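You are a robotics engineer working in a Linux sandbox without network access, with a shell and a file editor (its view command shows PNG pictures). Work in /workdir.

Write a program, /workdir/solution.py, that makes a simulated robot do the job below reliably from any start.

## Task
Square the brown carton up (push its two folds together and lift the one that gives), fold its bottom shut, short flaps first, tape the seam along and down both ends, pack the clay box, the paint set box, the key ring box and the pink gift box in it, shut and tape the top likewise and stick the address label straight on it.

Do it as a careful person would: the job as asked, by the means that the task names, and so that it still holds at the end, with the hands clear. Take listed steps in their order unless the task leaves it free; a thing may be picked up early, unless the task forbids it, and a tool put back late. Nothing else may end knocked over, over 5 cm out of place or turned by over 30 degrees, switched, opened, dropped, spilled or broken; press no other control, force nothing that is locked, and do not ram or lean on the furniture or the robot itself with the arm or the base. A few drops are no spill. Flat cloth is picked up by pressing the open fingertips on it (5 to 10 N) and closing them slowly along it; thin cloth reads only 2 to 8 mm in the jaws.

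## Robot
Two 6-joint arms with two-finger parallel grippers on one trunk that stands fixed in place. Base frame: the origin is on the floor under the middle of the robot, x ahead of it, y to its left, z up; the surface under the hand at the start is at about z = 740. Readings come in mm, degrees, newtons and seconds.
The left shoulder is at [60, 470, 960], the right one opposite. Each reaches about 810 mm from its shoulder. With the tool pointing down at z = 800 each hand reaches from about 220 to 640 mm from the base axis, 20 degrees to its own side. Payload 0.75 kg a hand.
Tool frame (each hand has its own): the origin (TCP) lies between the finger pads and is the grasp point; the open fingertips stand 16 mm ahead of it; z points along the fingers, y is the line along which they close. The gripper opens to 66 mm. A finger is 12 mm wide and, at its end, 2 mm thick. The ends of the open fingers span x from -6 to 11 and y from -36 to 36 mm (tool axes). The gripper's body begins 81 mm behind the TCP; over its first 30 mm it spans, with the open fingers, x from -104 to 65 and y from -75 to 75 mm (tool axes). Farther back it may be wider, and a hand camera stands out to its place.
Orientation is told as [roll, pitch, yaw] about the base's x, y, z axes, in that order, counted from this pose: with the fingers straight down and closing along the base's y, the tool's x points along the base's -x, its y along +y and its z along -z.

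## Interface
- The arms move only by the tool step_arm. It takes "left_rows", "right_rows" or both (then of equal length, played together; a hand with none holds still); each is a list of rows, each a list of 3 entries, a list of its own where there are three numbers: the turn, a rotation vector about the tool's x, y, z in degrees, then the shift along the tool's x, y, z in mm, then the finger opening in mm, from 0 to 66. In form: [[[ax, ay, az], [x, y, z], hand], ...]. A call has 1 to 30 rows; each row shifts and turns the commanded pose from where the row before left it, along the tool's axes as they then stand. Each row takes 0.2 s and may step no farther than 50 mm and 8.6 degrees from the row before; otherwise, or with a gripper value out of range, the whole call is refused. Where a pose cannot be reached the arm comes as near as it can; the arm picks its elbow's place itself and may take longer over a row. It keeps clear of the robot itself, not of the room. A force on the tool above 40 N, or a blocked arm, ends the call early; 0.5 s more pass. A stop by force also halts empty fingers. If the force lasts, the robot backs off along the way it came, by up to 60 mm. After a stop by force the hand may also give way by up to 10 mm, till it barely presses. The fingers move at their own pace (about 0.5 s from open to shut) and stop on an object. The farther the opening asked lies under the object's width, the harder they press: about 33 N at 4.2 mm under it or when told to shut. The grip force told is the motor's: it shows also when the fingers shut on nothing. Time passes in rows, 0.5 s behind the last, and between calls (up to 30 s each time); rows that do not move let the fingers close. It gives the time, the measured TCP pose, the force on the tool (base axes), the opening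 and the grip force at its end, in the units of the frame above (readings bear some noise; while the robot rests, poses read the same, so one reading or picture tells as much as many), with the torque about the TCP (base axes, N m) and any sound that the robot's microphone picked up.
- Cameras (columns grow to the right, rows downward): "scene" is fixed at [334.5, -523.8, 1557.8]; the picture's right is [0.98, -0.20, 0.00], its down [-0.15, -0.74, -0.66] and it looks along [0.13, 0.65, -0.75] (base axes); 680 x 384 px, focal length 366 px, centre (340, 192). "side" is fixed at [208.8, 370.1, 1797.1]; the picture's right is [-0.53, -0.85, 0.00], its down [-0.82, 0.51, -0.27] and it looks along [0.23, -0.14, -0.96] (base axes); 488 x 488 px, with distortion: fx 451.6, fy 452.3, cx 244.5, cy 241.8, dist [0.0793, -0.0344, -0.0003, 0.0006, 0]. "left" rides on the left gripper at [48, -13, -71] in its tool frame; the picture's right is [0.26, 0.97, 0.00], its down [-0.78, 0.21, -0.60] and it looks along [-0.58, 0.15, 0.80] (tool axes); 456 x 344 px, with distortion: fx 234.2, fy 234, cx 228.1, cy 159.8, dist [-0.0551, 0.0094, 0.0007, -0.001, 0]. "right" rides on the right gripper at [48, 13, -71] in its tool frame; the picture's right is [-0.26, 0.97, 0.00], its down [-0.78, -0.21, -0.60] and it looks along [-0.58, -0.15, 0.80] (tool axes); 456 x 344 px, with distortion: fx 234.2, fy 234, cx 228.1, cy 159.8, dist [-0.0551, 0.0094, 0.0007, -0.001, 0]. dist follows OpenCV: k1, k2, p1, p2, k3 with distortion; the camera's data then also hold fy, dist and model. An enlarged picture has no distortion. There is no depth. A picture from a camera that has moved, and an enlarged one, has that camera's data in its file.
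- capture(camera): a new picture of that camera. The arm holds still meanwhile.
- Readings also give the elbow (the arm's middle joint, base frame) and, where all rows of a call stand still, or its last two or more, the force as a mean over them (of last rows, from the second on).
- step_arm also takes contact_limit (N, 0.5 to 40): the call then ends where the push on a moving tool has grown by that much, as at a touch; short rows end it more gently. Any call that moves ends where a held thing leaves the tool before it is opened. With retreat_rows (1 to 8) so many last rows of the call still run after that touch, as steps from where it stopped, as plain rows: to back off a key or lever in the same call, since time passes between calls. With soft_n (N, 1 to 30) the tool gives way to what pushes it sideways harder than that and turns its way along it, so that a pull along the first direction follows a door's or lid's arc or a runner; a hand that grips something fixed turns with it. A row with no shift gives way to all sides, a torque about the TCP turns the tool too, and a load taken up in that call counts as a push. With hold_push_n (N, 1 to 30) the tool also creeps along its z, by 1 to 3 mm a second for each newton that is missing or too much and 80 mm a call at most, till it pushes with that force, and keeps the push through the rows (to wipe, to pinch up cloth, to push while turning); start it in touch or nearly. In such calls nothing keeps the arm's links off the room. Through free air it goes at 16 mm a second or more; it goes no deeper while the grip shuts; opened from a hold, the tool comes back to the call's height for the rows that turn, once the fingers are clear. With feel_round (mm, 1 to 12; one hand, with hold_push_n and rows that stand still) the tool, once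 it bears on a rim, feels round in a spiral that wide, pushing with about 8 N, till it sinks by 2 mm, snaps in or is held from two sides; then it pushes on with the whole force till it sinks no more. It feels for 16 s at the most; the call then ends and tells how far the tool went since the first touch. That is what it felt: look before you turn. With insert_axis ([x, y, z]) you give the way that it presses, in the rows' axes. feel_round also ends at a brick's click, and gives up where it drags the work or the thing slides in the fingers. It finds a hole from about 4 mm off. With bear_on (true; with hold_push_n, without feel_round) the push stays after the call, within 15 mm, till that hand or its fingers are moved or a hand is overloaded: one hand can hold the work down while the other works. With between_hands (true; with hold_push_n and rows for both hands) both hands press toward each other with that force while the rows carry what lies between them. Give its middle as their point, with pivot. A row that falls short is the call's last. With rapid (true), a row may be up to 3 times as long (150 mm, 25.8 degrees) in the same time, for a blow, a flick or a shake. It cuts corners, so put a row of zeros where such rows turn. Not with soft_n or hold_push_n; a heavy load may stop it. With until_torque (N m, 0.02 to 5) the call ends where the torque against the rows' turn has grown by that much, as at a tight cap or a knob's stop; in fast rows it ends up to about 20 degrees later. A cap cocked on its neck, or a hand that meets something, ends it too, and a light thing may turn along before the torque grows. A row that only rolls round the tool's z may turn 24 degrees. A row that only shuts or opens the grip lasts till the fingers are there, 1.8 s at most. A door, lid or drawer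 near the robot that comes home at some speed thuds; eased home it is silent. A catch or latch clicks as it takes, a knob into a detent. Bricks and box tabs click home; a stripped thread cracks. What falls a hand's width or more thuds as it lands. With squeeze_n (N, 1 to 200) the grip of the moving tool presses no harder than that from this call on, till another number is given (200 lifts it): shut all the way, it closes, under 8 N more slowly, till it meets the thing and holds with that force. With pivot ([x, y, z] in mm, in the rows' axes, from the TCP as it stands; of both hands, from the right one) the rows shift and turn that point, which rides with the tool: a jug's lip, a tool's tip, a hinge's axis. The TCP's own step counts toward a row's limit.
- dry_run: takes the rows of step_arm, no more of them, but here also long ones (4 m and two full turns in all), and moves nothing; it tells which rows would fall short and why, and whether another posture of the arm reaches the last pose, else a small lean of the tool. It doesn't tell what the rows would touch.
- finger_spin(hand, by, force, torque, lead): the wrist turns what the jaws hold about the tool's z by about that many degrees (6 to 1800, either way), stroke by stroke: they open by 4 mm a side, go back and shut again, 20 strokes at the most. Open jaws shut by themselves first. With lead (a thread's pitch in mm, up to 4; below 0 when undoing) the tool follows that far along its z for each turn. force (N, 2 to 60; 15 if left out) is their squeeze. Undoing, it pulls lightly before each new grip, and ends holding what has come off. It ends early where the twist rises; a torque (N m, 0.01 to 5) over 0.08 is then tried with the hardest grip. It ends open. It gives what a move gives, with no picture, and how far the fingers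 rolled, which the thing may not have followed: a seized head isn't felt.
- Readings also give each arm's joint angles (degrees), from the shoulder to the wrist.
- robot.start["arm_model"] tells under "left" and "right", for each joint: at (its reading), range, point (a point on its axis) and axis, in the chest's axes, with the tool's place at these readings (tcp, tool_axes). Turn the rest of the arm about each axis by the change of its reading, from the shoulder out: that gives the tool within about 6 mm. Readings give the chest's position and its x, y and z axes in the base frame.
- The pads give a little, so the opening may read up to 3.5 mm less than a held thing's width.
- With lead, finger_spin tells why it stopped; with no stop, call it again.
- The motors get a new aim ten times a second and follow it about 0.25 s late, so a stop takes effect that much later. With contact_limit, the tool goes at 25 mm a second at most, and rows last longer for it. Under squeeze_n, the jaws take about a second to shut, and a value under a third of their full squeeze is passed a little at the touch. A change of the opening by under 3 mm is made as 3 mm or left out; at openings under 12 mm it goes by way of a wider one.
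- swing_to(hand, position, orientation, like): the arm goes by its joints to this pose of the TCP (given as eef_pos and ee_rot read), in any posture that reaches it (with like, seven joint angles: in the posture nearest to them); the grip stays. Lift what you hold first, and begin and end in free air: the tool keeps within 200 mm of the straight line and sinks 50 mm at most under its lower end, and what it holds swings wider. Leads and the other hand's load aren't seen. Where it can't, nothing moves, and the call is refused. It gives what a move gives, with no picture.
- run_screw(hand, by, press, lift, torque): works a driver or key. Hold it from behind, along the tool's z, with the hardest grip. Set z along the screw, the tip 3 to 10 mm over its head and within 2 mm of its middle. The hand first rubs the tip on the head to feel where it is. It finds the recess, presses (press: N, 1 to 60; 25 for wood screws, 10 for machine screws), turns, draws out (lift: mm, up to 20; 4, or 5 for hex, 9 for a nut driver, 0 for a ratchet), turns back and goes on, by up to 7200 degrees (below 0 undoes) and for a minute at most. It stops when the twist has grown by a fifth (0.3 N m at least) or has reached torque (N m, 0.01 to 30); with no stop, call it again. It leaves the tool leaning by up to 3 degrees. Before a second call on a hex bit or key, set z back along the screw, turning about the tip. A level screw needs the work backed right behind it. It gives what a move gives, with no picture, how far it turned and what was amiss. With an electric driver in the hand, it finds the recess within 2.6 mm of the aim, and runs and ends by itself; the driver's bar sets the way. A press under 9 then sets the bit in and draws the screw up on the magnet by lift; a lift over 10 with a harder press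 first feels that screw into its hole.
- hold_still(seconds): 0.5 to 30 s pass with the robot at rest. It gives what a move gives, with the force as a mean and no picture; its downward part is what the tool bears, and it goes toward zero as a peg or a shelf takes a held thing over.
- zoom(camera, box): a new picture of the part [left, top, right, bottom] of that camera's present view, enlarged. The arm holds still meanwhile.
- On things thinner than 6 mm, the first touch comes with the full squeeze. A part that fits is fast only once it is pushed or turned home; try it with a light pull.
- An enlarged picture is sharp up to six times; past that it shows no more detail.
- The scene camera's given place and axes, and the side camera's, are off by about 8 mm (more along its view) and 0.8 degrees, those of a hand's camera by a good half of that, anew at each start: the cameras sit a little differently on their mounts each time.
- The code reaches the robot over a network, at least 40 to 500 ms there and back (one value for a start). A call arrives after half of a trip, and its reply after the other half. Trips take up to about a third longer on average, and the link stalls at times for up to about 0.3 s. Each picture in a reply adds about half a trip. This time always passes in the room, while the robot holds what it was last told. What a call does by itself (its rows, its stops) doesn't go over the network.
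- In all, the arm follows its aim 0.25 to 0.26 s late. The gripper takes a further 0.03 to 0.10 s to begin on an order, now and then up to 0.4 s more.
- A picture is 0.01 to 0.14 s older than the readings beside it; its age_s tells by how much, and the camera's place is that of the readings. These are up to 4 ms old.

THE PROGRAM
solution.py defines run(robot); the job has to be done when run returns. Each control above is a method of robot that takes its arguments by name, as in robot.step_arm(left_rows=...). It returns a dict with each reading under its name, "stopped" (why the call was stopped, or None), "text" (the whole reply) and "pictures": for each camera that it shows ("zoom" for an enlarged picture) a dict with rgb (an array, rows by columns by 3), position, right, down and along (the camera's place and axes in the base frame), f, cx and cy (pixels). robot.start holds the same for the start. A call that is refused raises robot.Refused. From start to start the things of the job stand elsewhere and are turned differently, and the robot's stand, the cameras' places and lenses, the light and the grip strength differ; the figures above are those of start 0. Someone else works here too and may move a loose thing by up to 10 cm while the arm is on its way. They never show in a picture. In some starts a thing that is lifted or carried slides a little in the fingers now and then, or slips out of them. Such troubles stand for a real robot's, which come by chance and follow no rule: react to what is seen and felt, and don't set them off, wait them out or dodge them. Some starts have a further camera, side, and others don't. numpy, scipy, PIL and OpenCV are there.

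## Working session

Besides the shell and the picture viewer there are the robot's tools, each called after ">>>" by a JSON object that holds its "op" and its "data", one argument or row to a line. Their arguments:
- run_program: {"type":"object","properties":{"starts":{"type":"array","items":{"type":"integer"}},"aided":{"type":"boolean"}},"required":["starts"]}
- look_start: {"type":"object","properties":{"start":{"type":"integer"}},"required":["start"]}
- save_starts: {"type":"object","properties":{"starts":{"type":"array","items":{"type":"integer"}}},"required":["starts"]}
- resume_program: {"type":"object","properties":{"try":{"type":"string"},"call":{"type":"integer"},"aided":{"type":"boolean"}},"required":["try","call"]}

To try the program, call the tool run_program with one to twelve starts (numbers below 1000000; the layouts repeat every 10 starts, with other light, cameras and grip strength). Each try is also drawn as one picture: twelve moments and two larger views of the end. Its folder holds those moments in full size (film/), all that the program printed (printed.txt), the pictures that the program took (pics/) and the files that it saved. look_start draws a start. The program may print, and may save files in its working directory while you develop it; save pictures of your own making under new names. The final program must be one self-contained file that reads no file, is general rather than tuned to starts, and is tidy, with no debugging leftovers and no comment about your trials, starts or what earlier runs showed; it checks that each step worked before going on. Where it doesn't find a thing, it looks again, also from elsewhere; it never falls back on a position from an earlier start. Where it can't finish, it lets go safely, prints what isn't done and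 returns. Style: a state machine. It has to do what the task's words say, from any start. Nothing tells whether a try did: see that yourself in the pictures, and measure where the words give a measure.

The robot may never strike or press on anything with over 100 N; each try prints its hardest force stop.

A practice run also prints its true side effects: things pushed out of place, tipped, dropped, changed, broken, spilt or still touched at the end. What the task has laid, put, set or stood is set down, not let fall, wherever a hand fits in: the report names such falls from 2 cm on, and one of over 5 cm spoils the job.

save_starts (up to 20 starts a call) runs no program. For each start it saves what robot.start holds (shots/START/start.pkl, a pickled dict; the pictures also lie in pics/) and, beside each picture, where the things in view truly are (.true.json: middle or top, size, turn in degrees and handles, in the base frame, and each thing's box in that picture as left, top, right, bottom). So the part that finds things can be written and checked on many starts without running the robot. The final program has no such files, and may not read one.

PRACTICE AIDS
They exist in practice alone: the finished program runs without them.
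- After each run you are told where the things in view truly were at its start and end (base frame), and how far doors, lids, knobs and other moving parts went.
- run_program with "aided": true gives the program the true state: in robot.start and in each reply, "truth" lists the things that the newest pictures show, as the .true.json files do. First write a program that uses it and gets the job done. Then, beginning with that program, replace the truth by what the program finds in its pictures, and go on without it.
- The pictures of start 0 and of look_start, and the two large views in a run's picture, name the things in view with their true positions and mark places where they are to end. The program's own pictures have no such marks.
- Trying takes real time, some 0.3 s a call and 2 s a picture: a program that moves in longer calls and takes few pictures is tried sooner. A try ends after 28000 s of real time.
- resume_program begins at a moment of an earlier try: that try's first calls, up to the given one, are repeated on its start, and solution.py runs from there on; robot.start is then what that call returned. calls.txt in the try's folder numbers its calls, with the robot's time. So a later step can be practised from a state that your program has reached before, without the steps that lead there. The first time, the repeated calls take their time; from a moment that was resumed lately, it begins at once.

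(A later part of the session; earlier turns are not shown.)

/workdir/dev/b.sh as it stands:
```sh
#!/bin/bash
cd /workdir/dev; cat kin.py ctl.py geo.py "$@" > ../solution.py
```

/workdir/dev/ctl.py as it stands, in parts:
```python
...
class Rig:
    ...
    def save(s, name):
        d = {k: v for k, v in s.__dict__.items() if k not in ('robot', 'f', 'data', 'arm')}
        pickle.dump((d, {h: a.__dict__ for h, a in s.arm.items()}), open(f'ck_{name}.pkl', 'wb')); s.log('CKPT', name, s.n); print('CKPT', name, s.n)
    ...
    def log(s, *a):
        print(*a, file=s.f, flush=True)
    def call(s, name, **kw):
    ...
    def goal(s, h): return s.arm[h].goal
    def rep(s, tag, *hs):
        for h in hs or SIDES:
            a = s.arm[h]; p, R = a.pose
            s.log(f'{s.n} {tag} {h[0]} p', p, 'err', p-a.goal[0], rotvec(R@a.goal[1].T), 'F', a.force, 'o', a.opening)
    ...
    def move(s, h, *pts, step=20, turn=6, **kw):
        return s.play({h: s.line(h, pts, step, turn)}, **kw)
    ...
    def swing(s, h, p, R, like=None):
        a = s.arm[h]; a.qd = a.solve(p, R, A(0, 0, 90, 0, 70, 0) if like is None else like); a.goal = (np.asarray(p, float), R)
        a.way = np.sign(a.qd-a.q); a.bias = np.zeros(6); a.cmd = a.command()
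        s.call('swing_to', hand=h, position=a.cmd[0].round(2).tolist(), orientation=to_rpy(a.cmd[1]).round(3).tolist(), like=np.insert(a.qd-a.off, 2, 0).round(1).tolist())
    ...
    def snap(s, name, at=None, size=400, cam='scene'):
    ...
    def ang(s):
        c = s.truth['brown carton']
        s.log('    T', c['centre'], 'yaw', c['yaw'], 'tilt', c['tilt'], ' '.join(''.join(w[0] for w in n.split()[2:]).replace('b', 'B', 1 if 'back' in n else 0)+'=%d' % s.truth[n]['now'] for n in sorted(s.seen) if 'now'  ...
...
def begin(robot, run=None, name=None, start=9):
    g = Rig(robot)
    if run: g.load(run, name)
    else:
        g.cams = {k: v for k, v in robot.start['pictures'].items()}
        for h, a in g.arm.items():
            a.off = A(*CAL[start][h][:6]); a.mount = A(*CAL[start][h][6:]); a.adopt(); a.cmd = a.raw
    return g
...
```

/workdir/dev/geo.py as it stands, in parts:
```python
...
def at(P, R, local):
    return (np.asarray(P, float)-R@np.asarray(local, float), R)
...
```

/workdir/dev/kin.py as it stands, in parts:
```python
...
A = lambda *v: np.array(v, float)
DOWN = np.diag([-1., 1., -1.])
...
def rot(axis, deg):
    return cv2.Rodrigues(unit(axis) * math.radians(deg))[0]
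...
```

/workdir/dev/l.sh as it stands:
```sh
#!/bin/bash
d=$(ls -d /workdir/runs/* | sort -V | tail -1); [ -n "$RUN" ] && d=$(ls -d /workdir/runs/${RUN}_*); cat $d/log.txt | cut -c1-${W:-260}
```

```bash
cd /workdir/dev; cat kin.py ctl.py geo.py
```

```text
import numpy as np, cv2, math, time
from scipy.spatial.transform import Rotation as Rot
A = lambda *v: np.array(v, float)
DOWN = np.diag([-1., 1., -1.])
def unit(v):
    v = np.asarray(v, float); return v / np.linalg.norm(v)
def rot(axis, deg):
    return cv2.Rodrigues(unit(axis) * math.radians(deg))[0]
def rotvec(R):
    return np.degrees(Rot.from_matrix(R).as_rotvec())
def from_rotvec(v):
    return cv2.Rodrigues(np.radians(np.asarray(v, float)))[0]
def from_rpy(rpy):
    return Rot.from_euler('xyz', rpy, degrees=True).as_matrix() @ DOWN
def to_rpy(R):
    return Rot.from_matrix(R @ DOWN).as_euler('xyz', degrees=True)
X, Y, Z = np.eye(3)
def aim(z, y):
    z = unit(z); y = unit(np.asarray(y, float) - z * np.dot(y, z))
    return np.column_stack([np.cross(y, z), y, z])
def aimx(z, x):
    z = unit(z); x = unit(np.asarray(x, float) - z * np.dot(x, z))
    return np.column_stack([x, np.cross(z, x), z])
SH = {'left': A(60, 470, 960), 'right': A(60, -470, 960)}
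SG = {'left': -1., 'right': 1.}
L1, L2, L3, BEND = 305.9, 300., 199.8, 11.31
LIM = np.array([[-175, 175], [-104, 70], [2, 178], [-175, 175], [-105, 126], [-175, 175]], float)
BASE = np.array([[0, 0, 1], [0, 1, 0], [-1, 0, 0]], float)
def fk(side, q, links=False):
    s = SG[side]
    R1 = rot(Z, s * q[0])
    elbow = SH[side] + R1 @ rot(Y, q[1] + BEND) @ Z * L1
    R3 = R1 @ rot(Y, q[1] + q[2] - 90)
    wrist = elbow + R3 @ X * L2
    R = R3 @ rot(X, s * q[3]) @ rot(Y, q[4]) @ rot(X, s * q[5]) @ BASE
    p = wrist + R[:, 2] * L3
    return (p, R, elbow, wrist) if links else (p, R)
def ik(side, p, R):
    """all elbow-up solutions (two wrist branches); none when out of reach"""
    s = SG[side]
    w = p - R[:, 2] * L3 - SH[side]
    r, d = math.hypot(w[0], w[1]), np.linalg.norm(w)
    if d > L1 + L2 - 0.5 or d < 60: return []
    az = math.degrees(math.atan2(w[1], w[0]))
    a = math.degrees(math.acos((L1 * L1 + d * d - L2 * L2) / (2 * L1 * d)))
    b = math.degrees(math.acos((L1 * L1 + L2 * L2 - d * d) / (2 * L1 * L2)))
    q2 = math.degrees(math.atan2(r, w[2])) - a - BEND
    q3 = 180 - b + BEND
    M = (rot(Z, az) @ rot(Y, q2 + q3 - 90)).T @ R @ BASE.T
    out = []
    for g in (1, -1):
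        q5 = g * math.degrees(math.acos(np.clip(M[0, 0], -1, 1)))
        q4 = math.degrees(math.atan2(g * M[1, 0], -g * M[2, 0]))
        q6 = math.degrees(math.atan2(g * M[0, 1], g * M[0, 2]))
        out.append(A(s * az, q2, q3, s * q4, q5, s * q6))
    return out
def margin(q):
    return float(np.min(np.minimum(q - LIM[:, 0], LIM[:, 1] - q)))
def q6(q7):
    return np.delete(np.asarray(q7, float), 2)
import pickle, os, json, sys, glob
SIDES = ('left', 'right')
np.set_printoptions(precision=1, suppress=True, linewidth=200)
SAG = A(0, .17, .11, .5, .4, 0)
FRICTION = A(.08, .72, .28, .08, .14, .12)
def joint_axes(side, q):
    s = SG[side]; p, R, el, wr = fk(side, q, True)
    R1 = rot(Z, s*q[0]); R3 = R1@rot(Y, q[1]+q[2]-90); R4 = R3@rot(X, s*q[3])
    return np.array([s*Z, R1@Y, R1@Y, s*R3@X, R4@Y, s*R[:, 2]]), np.array([SH[side], SH[side], el, wr, wr, wr]), p, R
def gravity(side, q, load):
    ax, pt, p, R = joint_axes(side, q); sh, el, wr = pt[1:4]
    t = np.zeros(6)
    for m, c, k in ((.79, sh+(el-sh)*.67, 2), (.32, el+(wr-el)*.35, 3), (.41, el+(wr-el)*.85, 4), (.115, wr+R[:, 2]*45, 5), (.55, wr+R[:, 2]*100, 6), (load[0], p+R@load[1], 6)):
        t[:k] += (ax[:k]*np.cross((c-pt[:k])/1000, -Z*9.81*m)).sum(1)
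    return t
class Unreachable(Exception): pass
class Arm:
    def __init__(s, side, r):
        s.side = side; s.off = np.zeros(6); s.mount = np.zeros(6); s.load = (0., np.zeros(3)); s.jaw = 66.
        s.read(r); s.adopt(); s.cmd = s.raw
    def read(s, r):
        h = s.side
        s.qr = q6(r[h+'_joint angles']); s.raw = (A(*r[h+'_eef_pos']), from_rpy(r[h+'_ee_rot']))
        s.force = A(*r.get(h+'_mean force', r[h+'_force'])); s.torque = A(*r[h+'_wrist_torque']); s.opening = r[h+'_opening']
    @property
    def q(s): return s.qr+s.off
    @property
    def pose(s): return fk(s.side, s.q)
    def adopt(s):
        s.qd = s.q; s.goal = s.pose; s.way = np.zeros(6); s.bias = np.zeros(6); s.cmd = s.command()
    def solve(s, p, R, near=None):
        near = s.qd if near is None else near
        qs = [q for q in ik(s.side, p, R) if margin(q-s.off) > 0]
        if not qs: raise Unreachable(f'{s.side} {p} {R[:,2]}')
        return min(qs, key=lambda q: np.abs(q-near).sum())
    def command(s):
        return fk(s.side, s.qd-s.off-SAG*gravity(s.side, s.qd, s.load)+FRICTION*s.way+s.bias)
    def row(s, p, R, jaw):
        q = s.solve(p, R)
        if np.abs(q-s.qd).max() > 40: raise Unreachable(f'{s.side} jump {s.qd} {q}')
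        s.way = np.clip(s.way+(q-s.qd)/.12, -1, 1); s.qd = q; s.goal = (p, R); s.jaw = jaw
        p0, R0 = s.cmd; p1, R1 = s.command()
        v, d = rotvec(R0.T@R1), R0.T@(p1-p0)
        v *= min(1, 8.5/(np.linalg.norm(v)+1e-9)); d *= min(1, 49.5/(np.linalg.norm(d)+1e-9))
        s.cmd = (p0+R0@d, R0@from_rotvec(v))
        return [v.round(4).tolist(), d.round(3).tolist(), float(jaw)]
class Rig:
    def __init__(s, robot):
        s.robot = robot; s.r = robot.start; s.n = 0
        s.arm = {h: Arm(h, s.r) for h in SIDES}
        s.truth = {t['name']: t for t in s.r.get('truth', [])}
        s.f = open('log.txt', 'a'); s.k = 0; s.data = []
    def save(s, name):
        d = {k: v for k, v in s.__dict__.items() if k not in ('robot', 'f', 'data', 'arm')}
        pickle.dump((d, {h: a.__dict__ for h, a in s.arm.items()}), open(f'ck_{name}.pkl', 'wb')); s.log('CKPT', name, s.n); print('CKPT', name, s.n)
    def load(s, run, name):
        d, arms = pickle.load(open(glob.glob(f'/workdir/runs/{run}*/ck_{name}.pkl')[0], 'rb'))
        s.__dict__.update(d); s.k = 0
        for h in SIDES: s.arm[h].__dict__.update(arms[h])
    def log(s, *a):
        print(*a, file=s.f, flush=True)
    def call(s, name, **kw):
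        s.n += 1
        r = getattr(s.robot, name)(**kw)
        if 'time_s' in r:
            s.r = r
            for a in s.arm.values(): a.read(r)
            if r['stopped']: s.log('  STOPPED', s.n, r['stopped'])
            for ln in r['text'].split('\n'):
                if not ln.startswith(('left_', 'right_', 'time_s', 'chest', 'right joints', 'left joints')) and ln != r['stopped']: s.log('  NOTE', s.n, ln)
        if r.get('pictures'):
            for t in r.get('truth', []): s.truth[t['name']] = t
            s.seen = [t['name'] for t in r.get('truth', [])]
        return r
    def pose(s, h): return s.arm[h].pose
    def goal(s, h): return s.arm[h].goal
    def rep(s, tag, *hs):
        for h in hs or SIDES:
            a = s.arm[h]; p, R = a.pose
            s.log(f'{s.n} {tag} {h[0]} p', p, 'err', p-a.goal[0], rotvec(R@a.goal[1].T), 'F', a.force, 'o', a.opening)
    def play(s, paths, **kw):
        n = max(len(v) for v in paths.values())
        for i in range(0, n, 30):
            rows = {h+'_rows': [s.arm[h].row(*path[min(j, len(path)-1)]) for j in range(i, min(n, i+30))] for h, path in paths.items()}
            r = s.call('step_arm', **rows, **kw)
            if r['stopped']:
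                for h in paths: s.arm[h].adopt()
                return False
        return True
    def line(s, h, pts, step=20, turn=6, n=None):
        out = []; p0, R0 = s.goal(h); o = s.arm[h].jaw
        for w in pts:
            p = p0 if w[0] is None else np.asarray(w[0], float)
            R = R0 if len(w) < 2 or w[1] is None else w[1]
            o = o if len(w) < 3 else w[2]
            v = rotvec(R@R0.T)
            m = n or max(1, math.ceil(max(np.linalg.norm(p-p0)/step, np.linalg.norm(v)/turn)))
            out += [(p0+(p-p0)*k/m, from_rotvec(v*k/m)@R0, o) for k in range(1, m+1)]
            p0, R0 = p, R
        return out
    def move(s, h, *pts, step=20, turn=6, **kw):
        return s.play({h: s.line(h, pts, step, turn)}, **kw)
    def move2(s, l, r, step=20, turn=6, n=None, **kw):
        return s.play({'left': s.line('left', l, step, turn, n), 'right': s.line('right', r, step, turn, n)}, **kw)
    def grip(s, h, o, **kw):
        return s.play({h: [s.goal(h)+(o,)]*2}, **kw)
    def swing(s, h, p, R, like=None):
        a = s.arm[h]; a.qd = a.solve(p, R, A(0, 0, 90, 0, 70, 0) if like is None else like); a.goal = (np.asarray(p, float), R)
        a.way = np.sign(a.qd-a.q); a.bias = np.zeros(6); a.cmd = a.command()
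        s.call('swing_to', hand=h, position=a.cmd[0].round(2).tolist(), orientation=to_rpy(a.cmd[1]).round(3).tolist(), like=np.insert(a.qd-a.off, 2, 0).round(1).tolist())
    def settle(s, *hs, tol=1.2, n=3):
        for _ in range(n):
            paths = {}
            for h in hs:
                a = s.arm[h]
                if np.linalg.norm(a.pose[0]-a.goal[0]) > tol:
                    e = a.qd-a.q; k = np.abs(e) > A(.08, .1, .1, .25, .25, .5)
                    a.bias[k] += .8*e[k]; a.way[k] = np.sign(e[k]); paths[h] = [a.goal+(a.jaw,)]
            if not paths: return
            s.play(paths)
    def snap(s, name, at=None, size=400, cam='scene'):
        if at is None:
            r = s.call('capture', camera=cam); im = r['pictures'][cam]['rgb']
        else:
            c = s.cams[cam]; v = np.array([c['right'], c['down'], c['along']]) @ (np.asarray(at)-c['position'])
            u = A(c['cx'], c['cy'])+c['f']*v[:2]/v[2]; d = c['f']*size/2/v[2]
            H, W = c['rgb'].shape[:2]
            r = s.call('zoom', camera=cam, box=[int(max(0, u[0]-d)), int(max(0, u[1]-d)), int(min(W, u[0]+d)), int(min(H, u[1]+d))])
            im = r['pictures']['zoom']['rgb']
            if cam == 'scene': im = im[:, (im.shape[1]-512)//2:(im.shape[1]+512)//2] if im.shape[1] > 512 else im
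        s.k += 1
        cv2.imwrite(f's{s.k:03d}_{name}.jpg', im[:, :, ::-1])
        return r
    def tr(s, *keys):
        for nm in s.seen:
            if any(k in nm for k in keys):
                t = s.truth[nm]
                s.log('    T', nm.replace('brown ', ''), {k: v for k, v in t.items() if k not in ('name', 'box', 'moves', 'shut_open', 'size')})
    def ang(s):
        c = s.truth['brown carton']
        s.log('    T', c['centre'], 'yaw', c['yaw'], 'tilt', c['tilt'], ' '.join(''.join(w[0] for w in n.split()[2:]).replace('b', 'B', 1 if 'back' in n else 0)+'=%d' % s.truth[n]['now'] for n in sorted(s.seen) if 'now' in s.truth[n] and 'carton' in n))
CAL = {1: {'left': [0.63, 0.36, -0.4, -1.19, -0.27, -2.04, 0.06, 0.27, 0.02, 0.42, 0.11, 4.02], 'right': [-0.62, -0.68, 1.21, 1.59, -1.2, -3.11, 1., 0.32, -0.03, 4.25, -0.6, 1.68]},
       9: {'left': [-0.3, 0.38, -0.37, 1.99, -0.94, 0.42, -0.04, 0.01, 0., 3.4, -3.83, -1.64], 'right': [-1.63, -0.1, -0.05, 3.24, 1.28, 4.37, 0.4, 0.23, 0.08, -5.45, -1.97, 7.67]}}
def begin(robot, run=None, name=None, start=9):
    g = Rig(robot)
    if run: g.load(run, name)
    else:
        g.cams = {k: v for k, v in robot.start['pictures'].items()}
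        for h, a in g.arm.items():
            a.off = A(*CAL[start][h][:6]); a.mount = A(*CAL[start][h][6:]); a.adopt(); a.cmd = a.raw
    return g
def tip(p, R, d=16): return (np.asarray(p, float)-R[:, 2]*d, R)
def fresh(robot, run, name):
    g = begin(robot, run, name); g.r = robot.start
    for h, a in g.arm.items(): a.read(robot.start); a.adopt(); a.jaw = min(66, max(0, round(a.opening)))
    return g
def lattice(lo, hi, step=14):
    ax = [np.linspace(a, b, max(2, int((b-a)/step)+2)) for a, b in zip(lo, hi)]
    P = np.stack(np.meshgrid(*ax), -1).reshape(-1, 3)
    return P[((P == lo) | (P == hi)).sum(1) >= 2]
def finger_cloud():
    out = []
    for z in (16, 8, 0, -10, -20, -32, -45, -58, -72):
        t = min(1, (16-z)/62)
        for x in np.linspace(-6-20*t, 6+28*t, 3):
            out += [(x, 0, z), (x, 2+27*t, z)]
    return np.array(out)
FINGER = finger_cloud()
BODY = np.vstack([lattice((-30, -76, -100), (22, 76, -72)), lattice((-104, -27, -135), (-30, 27, -88)), lattice((38, -25, -87), (62, 25, -61)),
                  lattice((-35, -35, -225), (38, 35, -100), 22)])
def hand_cloud(jaw):
    f = FINGER+Y*jaw/2
    return np.vstack([f, f*A(1, -1, 1), BODY])
class Block:
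    def __init__(s, centre, size, R=np.eye(3)):
        s.c = np.asarray(centre, float); s.half = np.asarray(size, float)/2; s.R = R
    def distance(s, P):
        d = np.abs((P-s.c)@s.R)-s.half
        return np.linalg.norm(np.maximum(d, 0), axis=-1)+np.minimum(d.max(-1), 0)
def clearance(p, R, jaw, blocks, skip=0):
    P = hand_cloud(jaw); P = P[P[:, 2] <= 16-skip]@R.T+p
    return min(b.distance(P).min() for b in blocks)
TABLE = Block((1000, 0, 700), (1440, 1600, 80))
STAND = Block((0, 0, 435), (400, 1400, 800))
def at(P, R, local):
    return (np.asarray(P, float)-R@np.asarray(local, float), R)
def arm_cloud(h, q):
    p, R, el, wr = fk(h, q, True)
    return np.linspace(wr, el, 8)
def best_pose(h, point, local, jaw, blocks, want, spread=60, skip=30, rolls=range(0, 360, 15), pen=0.1):
    res = []
    for a in range(0, spread+1, 8):
        for b in range(0, 360, 20 if a else 360):
            B = aimx(want, A(.1, .2, 1)); d = B@rot(Z, b)@rot(X, a)@Z
            for roll in rolls:
                R = aimx(d, A(.001, 0, 1))@rot(Z, roll); p, _ = at(point, R, local)
                for q in ik(h, p, R):
                    if margin(q) < 10 or abs(q[3]) > 110 or abs(q[4]) < 18: continue
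                    c = min(clearance(p, R, jaw, blocks, skip), min(k.distance(arm_cloud(h, q)).min() for k in blocks)-35)
                    res.append((c-pen*a, c, d, roll, q, R))
    return sorted(res, key=lambda r: -r[0])
```

>>> {"op": "resume_program", "data": {
  "try": "runs/025_start9",
  "call": 33,
  "aided": true
}}

```text
start 9: the program ran to its end; ended at 80 s after 15 calls; force stops 1, the hardest at 40 N; side effects: ca label feed is still touched; picture: runs/026_start9/film.png
truly, at the start (base frame, mm): brown carton middle [430.0, 100.0, 742.0], turned -90.0 degrees; clay box middle [344.0, 476.0, 765.0], turned 67.0 degrees; brown carton inside top [385.0, 100.0, 818.0], turned -90.0 degrees; paint set box middle [415.0, 441.0, 763.0], turned 60.0 degrees; key ring box middle [487.0, 406.0, 761.0], turned 70.0 degrees; pink gift box middle [559.0, 371.0, 767.0], turned 57.0 degrees; address label middle [469.0, -250.0, 815.0], turned -90.0 degrees; brown carton back bottom flap middle [341.0, -50.0, 751.0], turned to 0.0 degrees (shut 90.0, open 0.0); brown carton back wall middle [430.0, -50.0, 751.0], turned to 178.0 degrees (shut 90.0, open 0.0); brown carton front bottom flap middle [341.0, 100.0, 742.0], turned to 0.0 degrees (shut 90.0, open 0.0); brown carton left bottom flap middle [345.0, 135.0, 748.0], turned to 0.0 degrees (shut 90.0, open 0.0); order ware board middle [449.0, 419.0, 744.0], turned 64.0 degrees; brown carton left wall middle [430.0, 135.0, 748.0], turned to 2.0 degrees (shut 90.0, open 0.0); door lever middle [89.0, 671.0, 1021.0], turned to -0.0 degrees (shut 0.0, open 40.0); brown carton back top flap middle [519.0, -50.0, 751.0], turned to 0.0 degrees (shut 90.0, open 0.0); brown carton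 front top flap middle [519.0, 100.0, 742.0], turned to 0.0 degrees (shut 90.0, open 0.0)
truly, at the end (base frame, mm): brown carton middle [412.0, 69.0, 742.0], turned -80.0 degrees; clay box middle [344.0, 476.0, 765.0], turned 67.0 degrees; paint set box middle [415.0, 441.0, 763.0], turned 60.0 degrees; key ring box middle [487.0, 406.0, 761.0], turned 70.0 degrees; pink gift box middle [559.0, 371.0, 767.0], turned 57.0 degrees; address label middle [463.0, -263.0, 815.0], turned -82.0 degrees; brown carton right wall middle [434.0, -53.0, 817.0], turned to 80.0 degrees (shut 90.0, open 0.0); brown carton right bottom flap middle [350.0, -68.0, 817.0], turned to -0.0 degrees (shut 90.0, open 0.0); brown carton left wall middle [395.0, 167.0, 818.0], turned to 80.0 degrees (shut 90.0, open 0.0); brown carton left top flap middle [478.0, 182.0, 818.0], turned to 0.0 degrees (shut 90.0, open 0.0); brown carton left bottom flap middle [311.0, 152.0, 818.0], turned to 0.0 degrees (shut 90.0, open 0.0); brown carton right top flap middle [517.0, -39.0, 817.0], turned to -0.0 degrees (shut 90.0, open 0.0); brown carton back wall middle [417.0, 44.0, 893.0], turned to 100.0 degrees (shut 90.0, open 0.0); brown carton back bottom flap middle [329.0, 28.0, 893.0], turned to 0.0 degrees (shut 90.0, open 0.0); brown carton back top flap middle [504.0, 59.0, 893.0], turned to 0.0 degrees (shut 90.0, open 0.0); label feeder middle [489.0, -260.0, 777.0], turned -82.0 degrees
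truly, parts that move: brown carton back bottom flap turns from 90 (shut) to 0 (open) degrees: 0 at the start, 0 to 0 on the way, 0 at the end; brown carton back wall turns from 90 (shut) to 0 (open) degrees: 178 at the start, 45 to 178 on the way, 100 at the end; brown carton front bottom flap turns from 90 (shut) to 0 (open) degrees: 0 at the start, 0 to 0.1 on the way, 0.1 at the end; brown carton left bottom flap turns from 90 (shut) to 0 (open) degrees: 0 at the start, 0 to 0 on the way, 0 at the end; brown carton left wall turns from 90 (shut) to 0 (open) degrees: 2 at the start, 2 to 135 on the way, 80 at the end; door lever turns from 0 (shut) to 40 (open) degrees: -0 at the start, -0 to -0 on the way, -0 at the end; brown carton back top flap turns from 90 (shut) to 0 (open) degrees: 0 at the start, 0 to 0 on the way, 0 at the end; brown carton front top flap turns from 90 (shut) to 0 (open) degrees: 0 at the start, 0 to 0.5 on the way, 0.5 at the end
CKPT stand 48
```

```bash
cd /workdir/dev; ./l.sh; python3 mos.py 4 400 's0*.jpg'
```

```text
  NOTE 34 stops so far: 1, the hardest at 40 N
  NOTE 35 stops so far: 1, the hardest at 40 N
  NOTE 36 stops so far: 1, the hardest at 40 N
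36 at l p [394.8 189.8 818.6] err [-0.3  0.8 -0.7] [ 0.3 -0.1 -0.3] F [-5.1  2.7  3.9] o 65.7
36 at r p [399.6 -77.3 825.9] err [-0.2 -0.1 -1.3] [-0.1 -0.2  0.2] F [-5.5 -4.3  3.3] o 65.9
    T [397.0, 84.0, 742.0] yaw -89.0 tilt 0 Bbf=0 Btf=0 Bw=111 fbf=0 lbf=0 ltf=0 lw=68 rbf=0 rtf=0 rw=68
  NOTE 38 stops so far: 1, the hardest at 40 N
38 sq l p [397.8 177.5 817.7] err [ 2.4  4.5 -1.6] [ 0.4 -0.2  0.1] F [-5.5  4.8  4.4] o 65.7
38 sq r p [404.2 -65.9 824.8] err [ 4.6 -4.7 -2.5] [-0.2 -0.1 -0.4] F [-5.5 -6.   3.7] o 65.9
    T [399.0, 75.0, 759.0] yaw -88.0 tilt 9 Btf=0 Bw=116 fbf=0 ftf=0 lbf=0 ltf=0 lw=63 rbf=0 rtf=0 rw=63
  NOTE 40 stops so far: 1, the hardest at 40 N
40 up l p [418.4 169.8 894.4] err [ 0.5  0.9 -1.6] [0.5 0.  0. ] F [-4.6  2.9  4.2] o 65.7
40 up r p [423.3 -70.8 903. ] err [ 1.2 -1.8 -1. ] [-0.3 -0.2 -0.2] F [-7.  -4.7  5.2] o 65.9
    T [403.0, 72.0, 778.0] yaw -87.0 tilt 17 Bbf=0 Btf=0 Bw=116 lbf=0 ltf=0 lw=63 rbf=0 rtf=0 rw=63
  NOTE 42 stops so far: 1, the hardest at 40 N
42 rolled l p [422.1 172.9 901.8] err [4.2 3.9 1.8] [-0.1 -0.1  0.7] F [ 1.5 -0.4 -4.3] o 65.7
42 rolled r p [424.4 -71.1 899.1] err [ 2.3 -2.1 -0.9] [ 0.1 -0.1 -0.2] F [-6.5 -3.8  4.8] o 65.9
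    T [417.0, 66.0, 785.0] yaw -77.0 tilt 23 Bbf=0 Btf=0 Bw=119 lbf=0 ltf=0 lw=60 rbf=0 rtf=0 rw=60
  NOTE 44 stops so far: 1, the hardest at 40 N
44 down l p [424.3 176.7 868.6] err [6.4 7.7 3.6] [-0.4  0.3  1.1] F [-7.6  7.7 10.4] o 64.6
44 down r p [433.8 -82.6 865.1] err [ 11.8 -13.6   0.1] [ 0.2  0.4 -2. ] F [ -5.8 -10.5   7.1] o 65.9
    T [422.0, 60.0, 768.0] yaw -76.0 tilt 13 Bbf=0 Btf=0 Bw=110 ftf=0 lbf=0 ltf=0 lw=70 rbf=0 rtf=0 rw=70
  NOTE 46 stops so far: 1, the hardest at 40 N
46 free l p [416.4 228.7 884.6] err [-0.5 -2.2 -0.4] [-0.2 -0.2 -0.1] F [ 6.3 -1.4 -7.3] o 65.7
46 free r p [ 402.2 -111.8  880.2] err [-20.9  19.2  -4.8] [-0.2  1.7  3.4] F [  4.5  12.3 -13.6] o 65.9
    T [412.0, 69.0, 742.0] yaw -80.0 tilt 0 Bbf=0 Btf=0 Bw=100 lbf=0 ltf=0 lw=80 rbf=0 rtf=0 rw=80
    T [412.0, 69.0, 742.0] yaw -80.0 tilt 0 Bbf=0 Btf=0 Bw=100 lbf=0 ltf=0 lw=80 rbf=0 rtf=0 rw=80
    T carton {'centre': [412.0, 69.0, 742.0], 'yaw': -80.0, 'tilt': 0, 'foot_top_z': [740.0, 743.0]}
    T carton right wall {'centre': [434.0, -53.0, 817.0], 'axis': [-0.98, -0.17, 0.0], 'pivot': [431.0, -39.0, 743.0], 'now': 80.0}
    T carton right bottom flap {'centre': [350.0, -68.0, 817.0], 'handles': [[320.0, -69.0, 793.0]], 'axis': [-0.03, 0.17, -0.98], 'pivot': [388.0, -62.0, 817.0], 'now': -0.0}
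    T carton left wall {'centre': [395.0, 167.0, 818.0], 'axis': [-0.98, -0.17, 0.0], 'pivot': [397.0, 152.0, 891.0], 'now': 80.0}
    T carton left top flap {'centre': [478.0, 182.0, 818.0], 'handles': [[508.0, 187.0, 818.0]], 'axis': [-0.03, 0.17, -0.98], 'pivot': [441.0, 175.0, 818.0], 'now': 0.0}
    T carton left bottom flap {'centre': [311.0, 152.0, 818.0], 'handles': [[283.0, 143.0, 842.0]], 'axis': [0.03, -0.17, 0.98], 'pivot': [349.0, 159.0, 818.0], 'now': 0.0}
    T carton right top flap {'centre': [517.0, -39.0, 817.0], 'handles': [[547.0, -33.0, 817.0]], 'axis': [0.03, -0.17, 0.98], 'pivot': [480.0, -45.0, 817.0], 'now': -0.0}
    T carton back wall {'centre': [417.0, 44.0, 893.0], 'axis': [-0.98, -0.17, 0.0], 'pivot': [436.0, -64.0, 891.0], 'now': 100.0}
    T carton back bottom flap {'centre': [329.0, 28.0, 893.0], 'handles': [[306.0, -12.0, 893.0]], 'axis': [0.17, -0.98, 0.0], 'pivot': [367.0, 35.0, 893.0], 'now': 0.0}
    T carton back top flap {'centre': [504.0, 59.0, 893.0], 'handles': [[533.0, 65.0, 893.0]], 'axis': [-0.17, 0.98, 0.0], 'pivot': [466.0, 53.0, 893.0], 'now': 0.0}
CKPT stand 48
/workdir/runs/026_start9 7 (700, 1600, 3)
```

View /workdir/pics/m.png

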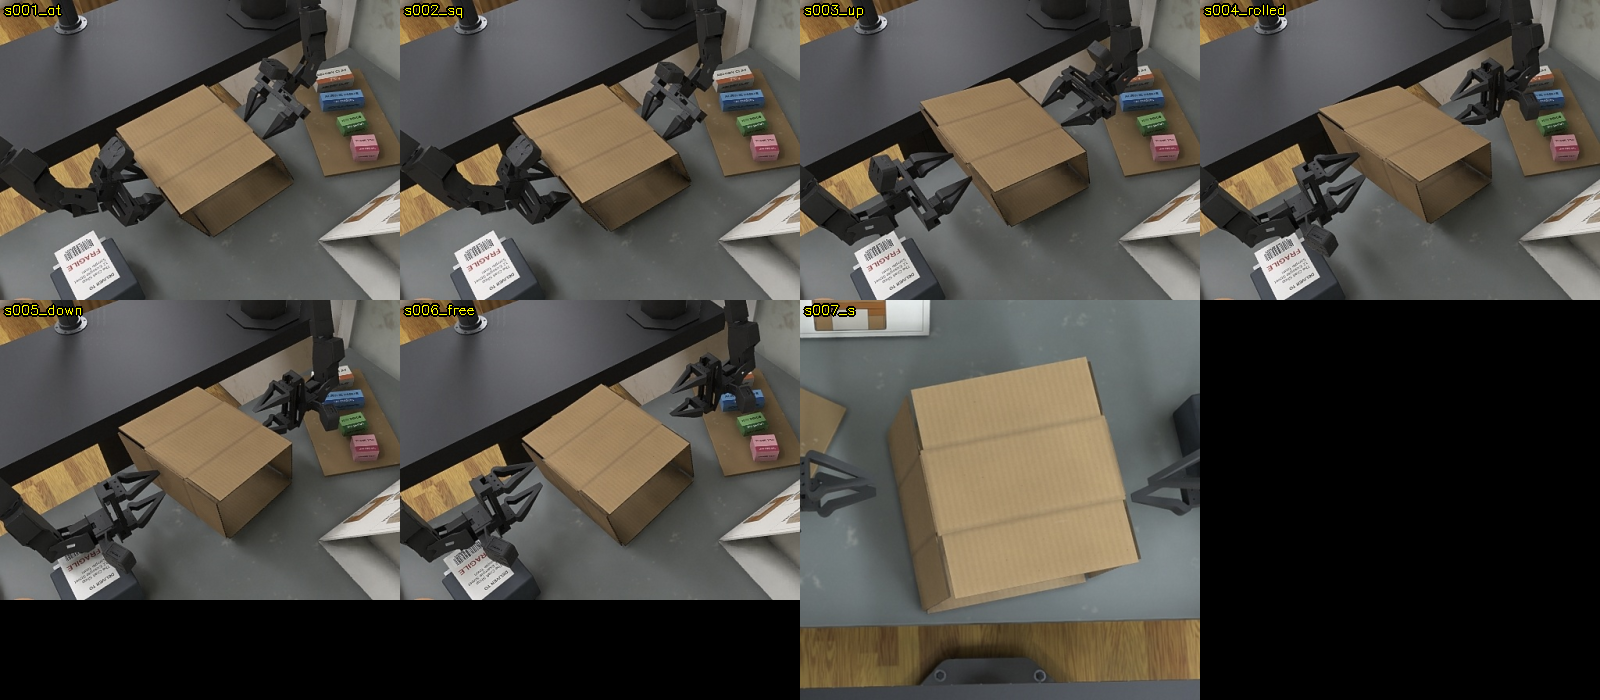

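```bash
cd /workdir; for r in 021 022 023 024 025; do echo == $r; grep -v NOTE runs/${r}*/log.txt | cut -c1-170 | tail -22; done; cat dev/t13.py dev/t14.py
```

```text
== 021
16 th35 r p [403.3 -83.2 861.6] err [ 15.2 -15.5   1.2] [-0.5 -0.7 -1.4] F [ 7.3 -2.3  2.1] o 65.9
    T [411.0, 131.0, 742.0] yaw -93.0 tilt 0 Bbf=0 Btf=0 Bw=145 fbf=0 lbf=0 ltf=0 lw=34 rtf=0 rw=34
18 th60 l p [416.1 228.5 754.1] err [ 9.2 17.8 -1.7] [ 0.8 -0.5  1.5] F [-0.2  7.5  4.4] o 0.0
18 th60 r p [408.3 -67.6 904. ] err [ 16.3 -12.5   7.1] [ 0.1 -0.9 -1.8] F [ 0.5 -6.8  1.5] o 65.9
    T [411.0, 110.0, 742.0] yaw -92.0 tilt 0 Bbf=0 Btf=0 Bw=122 lbf=0 ltf=0 lw=57 rbf=0 rtf=0 rw=57
20 th90 l p [416.1 206.9 751.9] err [ 8.9 14.4 -1.7] [ 0.5 -0.4  1.5] F [-2.4  8.3  2.5] o 0.0
20 th90 r p [409.5 -23.6 928.7] err [14.  -5.  14.3] [ 1.2 -0.7 -1.6] F [-2.1 -7.   9.9] o 64.8
    T [411.0, 87.0, 742.0] yaw -93.0 tilt 0 Bbf=0 Btf=0 Bw=93 lbf=0 ltf=0 lw=86 rbf=0 rtf=0 rw=86
CKPT sq 21
22 th104 l p [412.3 217.8 751.5] err [ 5.1 10.2 -2.1] [0.4 0.7 1.9] F [  6.3   4.1 -10.6] o 0.0
22 th104 r p [411.4  12.6 926.3] err [14.  -4.5 17.2] [ 1.7 -0.8 -1.7] F [ -5.7 -10.7  11.7] o 65.2
    T [409.0, 86.0, 743.0] yaw -92.0 tilt 1 Bbf=0 Btf=0 Bw=80 lbf=0 ltf=0 lw=100 rbf=0 rtf=0 rw=100
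24 leftoff l p [406.8 347.1 884. ] err [-0.4 -0.4  0.4] [-0.1  0.1 -0.1] F [ 0.1 -1.  -6.6] o 0.0
24 leftoff r p [409.7  15.3 926.2] err [12.3 -1.8 17.1] [ 1.7 -1.1 -1.1] F [-0.9 -3.9  9.3] o 64.8
    T [407.0, 86.0, 742.0] yaw -91.0 tilt 0 Bbf=0 Btf=0 Bw=80 lbf=0 lw=100 rbf=0 rtf=0 rw=100
CKPT off 25
26 th130 l p [407.3 347.4 884.8] err [ 0.2 -0.2  1.2] [-0.1 -0.1 -0.2] F [ 2.  -0.8 -5.4] o 0.0
26 th130 r p [402.6  75.4 894.7] err [ 2.3  2.3 13.1] [ 1.3 -0.4  0. ] F [-7.7 -8.5  3. ] o 65.2
    T [396.0, 72.0, 742.0] yaw -92.0 tilt 0 Bbf=0 Btf=0 Bw=51 lbf=0 lw=129 rbf=0 rtf=0 rw=129
28 back l p [407.5 347.4 885.4] err [ 0.3 -0.2  1.8] [-0.1 -0.2 -0.2] F [ 2.7 -0.8 -4.3] o 0.0
28 back r p [393.4 -32.4 929. ] err [-0.2  7.  19.5] [ 1.6 -0.8  0. ] F [2.7 5.1 8. ] o 64.8
    T [393.0, 66.0, 742.0] yaw -92.0 tilt 0 Bbf=0 Btf=0 Bw=89 lbf=0 lw=90 rbf=0 rtf=0 rw=90
== 022
    T [393.0, 66.0, 742.0] yaw -92.0 tilt 0 Bbf=0 Btf=0 Bw=111 lbf=0 lw=68 rbf=0 rtf=0 rw=68
    T [393.0, 66.0, 742.0] yaw -92.0 tilt 0 Bbf=0 Btf=0 Bw=111 lbf=0 lw=68 rbf=0 rtf=0 rw=68
    T [393.0, 66.0, 742.0] yaw -92.0 tilt 0 Bbf=0 Btf=0 Bw=111 lbf=0 lw=68 rbf=0 rtf=0 rw=68
    T [393.0, 66.0, 742.0] yaw -92.0 tilt 0 Bbf=0 Btf=0 Bw=111 lbf=0 ltf=0 lw=68 rbf=0 rtf=0 rw=68
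    T [393.0, 66.0, 742.0] yaw -92.0 tilt 0 Bbf=0 Btf=0 Bw=111 lbf=0 ltf=0 lw=68 rbf=0 rtf=0 rw=68
    T [393.0, 66.0, 742.0] yaw -92.0 tilt 0 Bbf=0 Btf=0 Bw=111 lbf=0 ltf=0 lw=68 rbf=0 rtf=0 rw=68
CKPT free 38
== 023
42 on r p [ 387.6 -107.   888.4] err [ 0.6 -0.2 -0.8] [-0.   0.4 -0.2] F [-5.1 -5.6  1.4] o 46.0
== 024
42 on r p [389.2 -86.2 909.2] err [ 1.5 -1.5 -1.7] [-0.2  0.1 -0.1] F [-5.8 -6.4  0.2] o 65.9
43 top r p [395.3  94.9 868. ] err [ 1.6  7.6 19.4] [ 1.9 -0.5 -0.6] F [-3.2 -4.4  9.2] o 65.9
    T [398.0, 154.0, 742.0] yaw -92.0 tilt 0 Bbf=0 Btf=0 Bw=63 fbf=0 ftf=0 lw=116 rbf=0 rtf=0 rw=116
    T [398.0, 155.0, 742.0] yaw -92.0 tilt 0 Bbf=0 Btf=0 Bw=111 fbf=0 rbf=0 rtf=0 rw=68
CKPT r150 46
47 on r p [399.3 122.4 932.6] err [ 2.5  4.1 25.5] [ 2.4 -0.8 -0.5] F [-5.  -9.  12.5] o 64.2
== 025
27 150 r p [416.7 115.2 887.1] err [15.2  2.2 39.3] [ 3.2 -0.9 -1.8] F [ -8.  -15.9  20.3] o 64.2
    T [415.0, 110.0, 742.0] yaw -92.0 tilt 0 Bbf=0 Btf=0 Bw=45 fbf=0 ftf=0 lw=135 rbf=0 rtf=0 rw=135
  STOPPED 29 stopped in row 4 (right hand): the force on the tool passed its limit at 40 N (the readings are from after the stop); the commanded pose is now the measured 
29 162 r p [423.5 131.1 888.7] err [0. 0. 0.] [0. 0. 0.] F [1.5 2.  1.2] o 65.4
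    T [422.0, 127.0, 742.0] yaw -92.0 tilt 0 Bbf=0 Btf=0 Bw=45 fbf=0 ftf=0 lw=135 rbf=0 rtf=0 rw=135
CKPT deep 30
32 rest r p [397.4 -74.6 955. ] err [-0.8 -0.6 -5.3] [-0.6  0.4  0.4] F [ 0.4  1.6 -5.4] o 65.9
    T [397.0, 84.0, 742.0] yaw -89.0 tilt 0 Bbf=0 Btf=0 Bw=111 fbf=0 lw=68 rbf=0 rtf=0 rw=68
CKPT rest 33
def run(robot):
    g = begin(robot, '018', 'touch'); C = A(420, 60, 820)
    c = g.truth['brown carton']; G = rot(Z, c['yaw']+90); O = A(*c['centre'][:2], 0)
    L = lambda y, z, x=0, t=28: at(O+G@A(x, y, z), G@rot(X, -t)@DOWN, (0, -2, 16))+(0,)
    Rr = lambda y, z, x=0, t=15: at(O+G@A(x, y, z), G@rot(X, t)@DOWN, (0, -33, 16))
    def look(n): g.rep(n); g.snap(n, C, 600); g.ang()
    g.move('left', (g.goal('left')[0]+Z*30,), L(118, 775), L(118, 743), step=8)
    g.move2([L(116-8, 742.5)], [Rr(-266+8, 748.5)], step=3)
    g.move2([L(116-26, 743, -5)], [Rr(-266+26, 753, -6)], step=3); look('squeeze')
    def both(th):
        t = math.radians(th); sq = np.interp(th, [2, 15, 35, 60, 90], [26, 26, 18, 10, 6]); sh = -np.interp(th, [15, 90], [0, 60])
        r = 150-np.interp(th, [10, 45], [0, 16])
        return (L(110-sq+sh, 743+sq*.08, -sq*.3, t=np.interp(th, [40, 90], [28, 44])),
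                Rr(-110-r*math.cos(t)-3*math.sin(t)+sq+sh, 744+r*math.sin(t)+sq*.3, -sq*.4, t=np.interp(th, [8, 45, 90, 140], [15, 40, 45, 25])))
    for a, b in ((2, 15), (15, 35), (35, 60), (60, 90)):
        w = [both(t) for t in np.linspace(a, b, 11)[1:]]
        g.move2([x[0] for x in w], [x[1] for x in w], n=1); look(f'th{b}')
    g.save('sq')
    w = [both(t) for t in np.linspace(90, 104, 7)[1:]]
    g.move2([(x[0][0]+A(0, 3*i, 0), x[0][1]) for i, x in enumerate(w)], [x[1] for x in w], n=1); look('th104')
    g.move('left', (g.goal('left')[0]+A(0, 60, 70),), (g.goal('left')[0]+A(0, 140, 130),), step=12); look('leftoff')
    g.save('off')
    g.move('right', *[both(t)[1] for t in np.arange(108, 131, 4)], step=12); look('th130')
    g.move('right', *[both(t)[1] for t in np.arange(126, 70, -4)], step=12); look('back')
def run(robot):
    g = begin(robot, '021', 'off'); C = A(400, 100, 820)
    def look(n): g.rep(n, 'right'); g.snap(n, C, 600); g.ang()
    g.swing('left', A(300, 480, 1050), DOWN)
    c = g.truth['brown carton']; G = rot(Z, c['yaw']+90); O = A(*c['centre'][:2], 0)
    def corner(th, dz=0, out=3, r=146):
        t = math.radians(th); P = A(-6, -110-r*math.cos(t)-out*math.sin(t), 743.5+r*math.sin(t)-out*math.cos(t)+dz)
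        return at(O+G@P, G@rot(X, 45)@DOWN, (0, -33, 16))+(66,)
    g.move('right', *[corner(t, np.interp(t, [104, 130, 150], [-12, -10, -6])) for t in np.linspace(106, 150, 12)], step=15); look('150')
    g.move('right', *[corner(t, -6) for t in np.linspace(152, 162, 4)], step=15); look('162')
    g.save('deep')
    g.move('right', *[corner(t, 3) for t in np.linspace(160, 66, 24)], corner(66, 50), step=15); look('rest')
    g.save('rest')
```

```bash
cd /workdir/dev; cat > t16.py <<'EOF'
def run(robot):
    g = begin(robot, '021', 'off'); C = A(400, 100, 820)
    def look(n): g.rep(n, 'right'); g.snap(n, C, 600); g.ang(); g.log(g.truth['brown carton left wall'].get('now'), g.truth['brown carton right wall'].get('now'))
    g.swing('left', A(300, 480, 1050), DOWN)
    def corner(th, dz=0, out=3, r=146):
        c = g.truth['brown carton']; G = rot(Z, c['yaw']+90); O = A(*c['centre'][:2], 0)
        t = math.radians(th); P = A(-6, -110-r*math.cos(t)-out*math.sin(t), 743.5+r*math.sin(t)-out*math.cos(t)+dz)
        return at(O+G@P, G@rot(X, 45)@DOWN, (0, -33, 16))+(66,)
    g.move('right', *[corner(t, np.interp(t, [104, 130, 150], [-12, -10, -6])) for t in np.linspace(106, 132, 7)], step=15); look('132')
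    g.move('right', *[corner(t, -2) for t in np.linspace(128, 100, 8)], step=15); look('100')
    g.save('b100')
    for i in range(5):
        p, R = g.goal('right'); g.move('right', (p+A(0, -10, 3),), step=3); look('out')
    p, R = g.goal('right'); g.move('right', (p+A(0, -40, 50),), step=10); look('free')
    g.call('hold_still', seconds=15); look('later')
    g.save('free')
EOF
./b.sh t16.py
```

```text
(no output)
```

>>> {"op": "resume_program", "data": {
  "try": "runs/021_start9",
  "call": 25,
  "aided": true
}}

```text
start 9: the program ran to its end; ended at 72 s after 19 calls; force stops 0; side effects: none; picture: runs/027_start9/film.png
truly, at the start (base frame, mm): brown carton middle [430.0, 100.0, 742.0], turned -90.0 degrees; clay box middle [344.0, 476.0, 765.0], turned 67.0 degrees; brown carton inside top [385.0, 100.0, 818.0], turned -90.0 degrees; paint set box middle [415.0, 441.0, 763.0], turned 60.0 degrees; key ring box middle [487.0, 406.0, 761.0], turned 70.0 degrees; pink gift box middle [559.0, 371.0, 767.0], turned 57.0 degrees; address label middle [469.0, -250.0, 815.0], turned -90.0 degrees; brown carton back bottom flap middle [341.0, -50.0, 751.0], turned to 0.0 degrees (shut 90.0, open 0.0); brown carton back wall middle [430.0, -50.0, 751.0], turned to 178.0 degrees (shut 90.0, open 0.0); brown carton front bottom flap middle [341.0, 100.0, 742.0], turned to 0.0 degrees (shut 90.0, open 0.0); brown carton left bottom flap middle [345.0, 135.0, 748.0], turned to 0.0 degrees (shut 90.0, open 0.0); order ware board middle [449.0, 419.0, 744.0], turned 64.0 degrees; brown carton left wall middle [430.0, 135.0, 748.0], turned to 2.0 degrees (shut 90.0, open 0.0); door lever middle [89.0, 671.0, 1021.0], turned to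 -0.0 degrees (shut 0.0, open 40.0); brown carton back top flap middle [519.0, -50.0, 751.0], turned to 0.0 degrees (shut 90.0, open 0.0); brown carton front top flap middle [519.0, 100.0, 742.0], turned to 0.0 degrees (shut 90.0, open 0.0)
truly, at the end (base frame, mm): brown carton middle [396.0, 73.0, 742.0], turned -91.0 degrees; clay box middle [344.0, 476.0, 765.0], turned 67.0 degrees; paint set box middle [415.0, 441.0, 763.0], turned 60.0 degrees; key ring box middle [487.0, 406.0, 761.0], turned 70.0 degrees; pink gift box middle [559.0, 371.0, 767.0], turned 57.0 degrees; address label middle [469.0, -250.0, 815.0], turned -90.0 degrees; brown carton back wall middle [396.0, 34.0, 890.0], turned to 105.0 degrees (shut 90.0, open 0.0); brown carton right wall middle [393.0, -58.0, 816.0], turned to 75.0 degrees (shut 90.0, open 0.0); brown carton back top flap middle [484.0, 32.0, 890.0], turned to 0.0 degrees (shut 90.0, open 0.0); brown carton back bottom flap middle [307.0, 36.0, 890.0], turned to 0.0 degrees (shut 90.0, open 0.0); brown carton right top flap middle [478.0, -60.0, 815.0], turned to -0.0 degrees (shut 90.0, open 0.0); brown carton right bottom flap middle [308.0, -56.0, 815.0], turned to -0.0 degrees (shut 90.0, open 0.0); door lever middle [89.0, 671.0, 1021.0], turned to -0.0 degrees (shut 0.0, open 40.0); label feeder middle [495.0, -250.0, 777.0], turned -90.0 degrees; brown carton left wall middle [399.0, 165.0, 817.0], turned to 75.0 degrees (shut 90.0, open 0.0); brown carton front top flap middle [485.0, 71.0, 742.0], turned to 0.1 degrees (shut 90.0, open 0.0)
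truly, parts that move: brown carton back bottom flap turns from 90 (shut) to 0 (open) degrees: 0 at the start, 0 to 0 on the way, 0 at the end; brown carton back wall turns from 90 (shut) to 0 (open) degrees: 178 at the start, 46 to 178 on the way, 105 at the end; brown carton front bottom flap turns from 90 (shut) to 0 (open) degrees: 0 at the start, 0 to 0.1 on the way, 0.1 at the end; brown carton left bottom flap turns from 90 (shut) to 0 (open) degrees: 0 at the start, 0 to 0 on the way, 0 at the end; brown carton left wall turns from 90 (shut) to 0 (open) degrees: 2 at the start, 2 to 134 on the way, 75 at the end; door lever turns from 0 (shut) to 40 (open) degrees: -0 at the start, -0 to -0 on the way, -0 at the end; brown carton back top flap turns from 90 (shut) to 0 (open) degrees: 0 at the start, 0 to 0 on the way, 0 at the end; brown carton front top flap turns from 90 (shut) to 0 (open) degrees: 0 at the start, 0 to 0.1 on the way, 0.1 at the end
CKPT b100 30
CKPT free 44
```

```bash
cd /workdir/dev; ./l.sh | grep -v NOTE; python3 mos.py 5 320 's0*.jpg'
```

```text
27 132 r p [403.3  85.  889.3] err [ 2.4  1.4 10.3] [ 0.9 -0.2 -0.2] F [-5.5 -6.7  5.8] o 65.4
    T [401.0, 80.0, 742.0] yaw -91.0 tilt 0 Bbf=0 Btf=0 Bw=46 fbf=0 ftf=0 lbf=0 lw=134 rbf=0 rtf=0 rw=134
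134.0 134.0
29 100 r p [392.4   7.8 926.1] err [-1.3  3.3  5.6] [ 0.6 -0.3  0.2] F [ 8.   8.4 -0.5] o 65.5
    T [396.0, 73.0, 742.0] yaw -91.0 tilt 0 Bbf=0 Btf=0 Bw=77 fbf=0 ftf=0 lbf=0 lw=103 rbf=0 rtf=0 rw=103
103.0 103.0
CKPT b100 30
31 out r p [391.8  -3.  928.7] err [-1.9  2.5  5.2] [ 0.6 -0.2  0.2] F [ 6.4  9.4 -0.3] o 65.7
    T [396.0, 73.0, 742.0] yaw -91.0 tilt 0 Bbf=0 Btf=0 Bw=81 fbf=0 ftf=0 lbf=0 lw=98 rbf=0 rtf=0 rw=98
98.9 98.9
33 out r p [391.3 -11.8 929.1] err [-2.4  3.6  2.6] [0.4 0.1 0.3] F [ 7.5  8.5 -2.8] o 65.7
    T [396.0, 73.0, 742.0] yaw -91.0 tilt 0 Bbf=0 Btf=0 Bw=84 fbf=0 ftf=0 lbf=0 lw=95 rbf=0 rtf=0 rw=95
95.3 95.3
35 out r p [393.4 -24.  929.9] err [-0.2  1.4  0.5] [ 0.1 -0.2  0.3] F [ 8.3  7.7 -1. ] o 65.9
    T [396.0, 73.0, 742.0] yaw -91.0 tilt 0 Bbf=0 Btf=0 Bw=89 fbf=0 ftf=0 lbf=0 lw=90 rbf=0 rtf=0 rw=90
90.6 90.6
37 out r p [393.2 -35.  931.3] err [-0.4  0.5 -1.1] [ 0.1 -0.2  0.3] F [ 8.1  7.7 -3.1] o 65.9
    T [396.0, 73.0, 742.0] yaw -91.0 tilt 0 Bbf=0 Btf=0 Bw=93 fbf=0 ftf=0 lbf=0 lw=86 rbf=0 rtf=0 rw=86
86.4 86.4
39 out r p [393.3 -44.4 934.9] err [-0.4  1.1 -0.6] [-0.1  0.2 -0.1] F [ 8.6  8.  -4.5] o 65.9
    T [396.0, 73.0, 742.0] yaw -91.0 tilt 0 Bbf=0 Btf=0 Bw=104 fbf=0 ftf=0 lbf=0 lw=75 rbf=0 rtf=0 rw=75
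75.3 75.3
41 free r p [394.4 -84.3 985.2] err [ 0.7  1.2 -0.3] [ 0.  -0.1  0. ] F [ 8.   8.1 -1. ] o 65.9
    T [396.0, 73.0, 742.0] yaw -91.0 tilt 0 Bbf=0 Btf=0 Bw=105 ftf=0 lw=75 rbf=0 rtf=0 rw=75
75.0 75.0
43 later r p [393.6 -85.5 986.4] err [-0.1 -0.1  1. ] [ 0.1 -0.   0.1] F [ 5.8  5.1 -2. ] o 65.9
    T [396.0, 73.0, 742.0] yaw -91.0 tilt 0 Bbf=0 Btf=0 Bw=105 ftf=0 lw=75 rbf=0 rtf=0 rw=75
75.0 75.0
CKPT free 44
/workdir/runs/027_start9 9 (480, 1600, 3)
```

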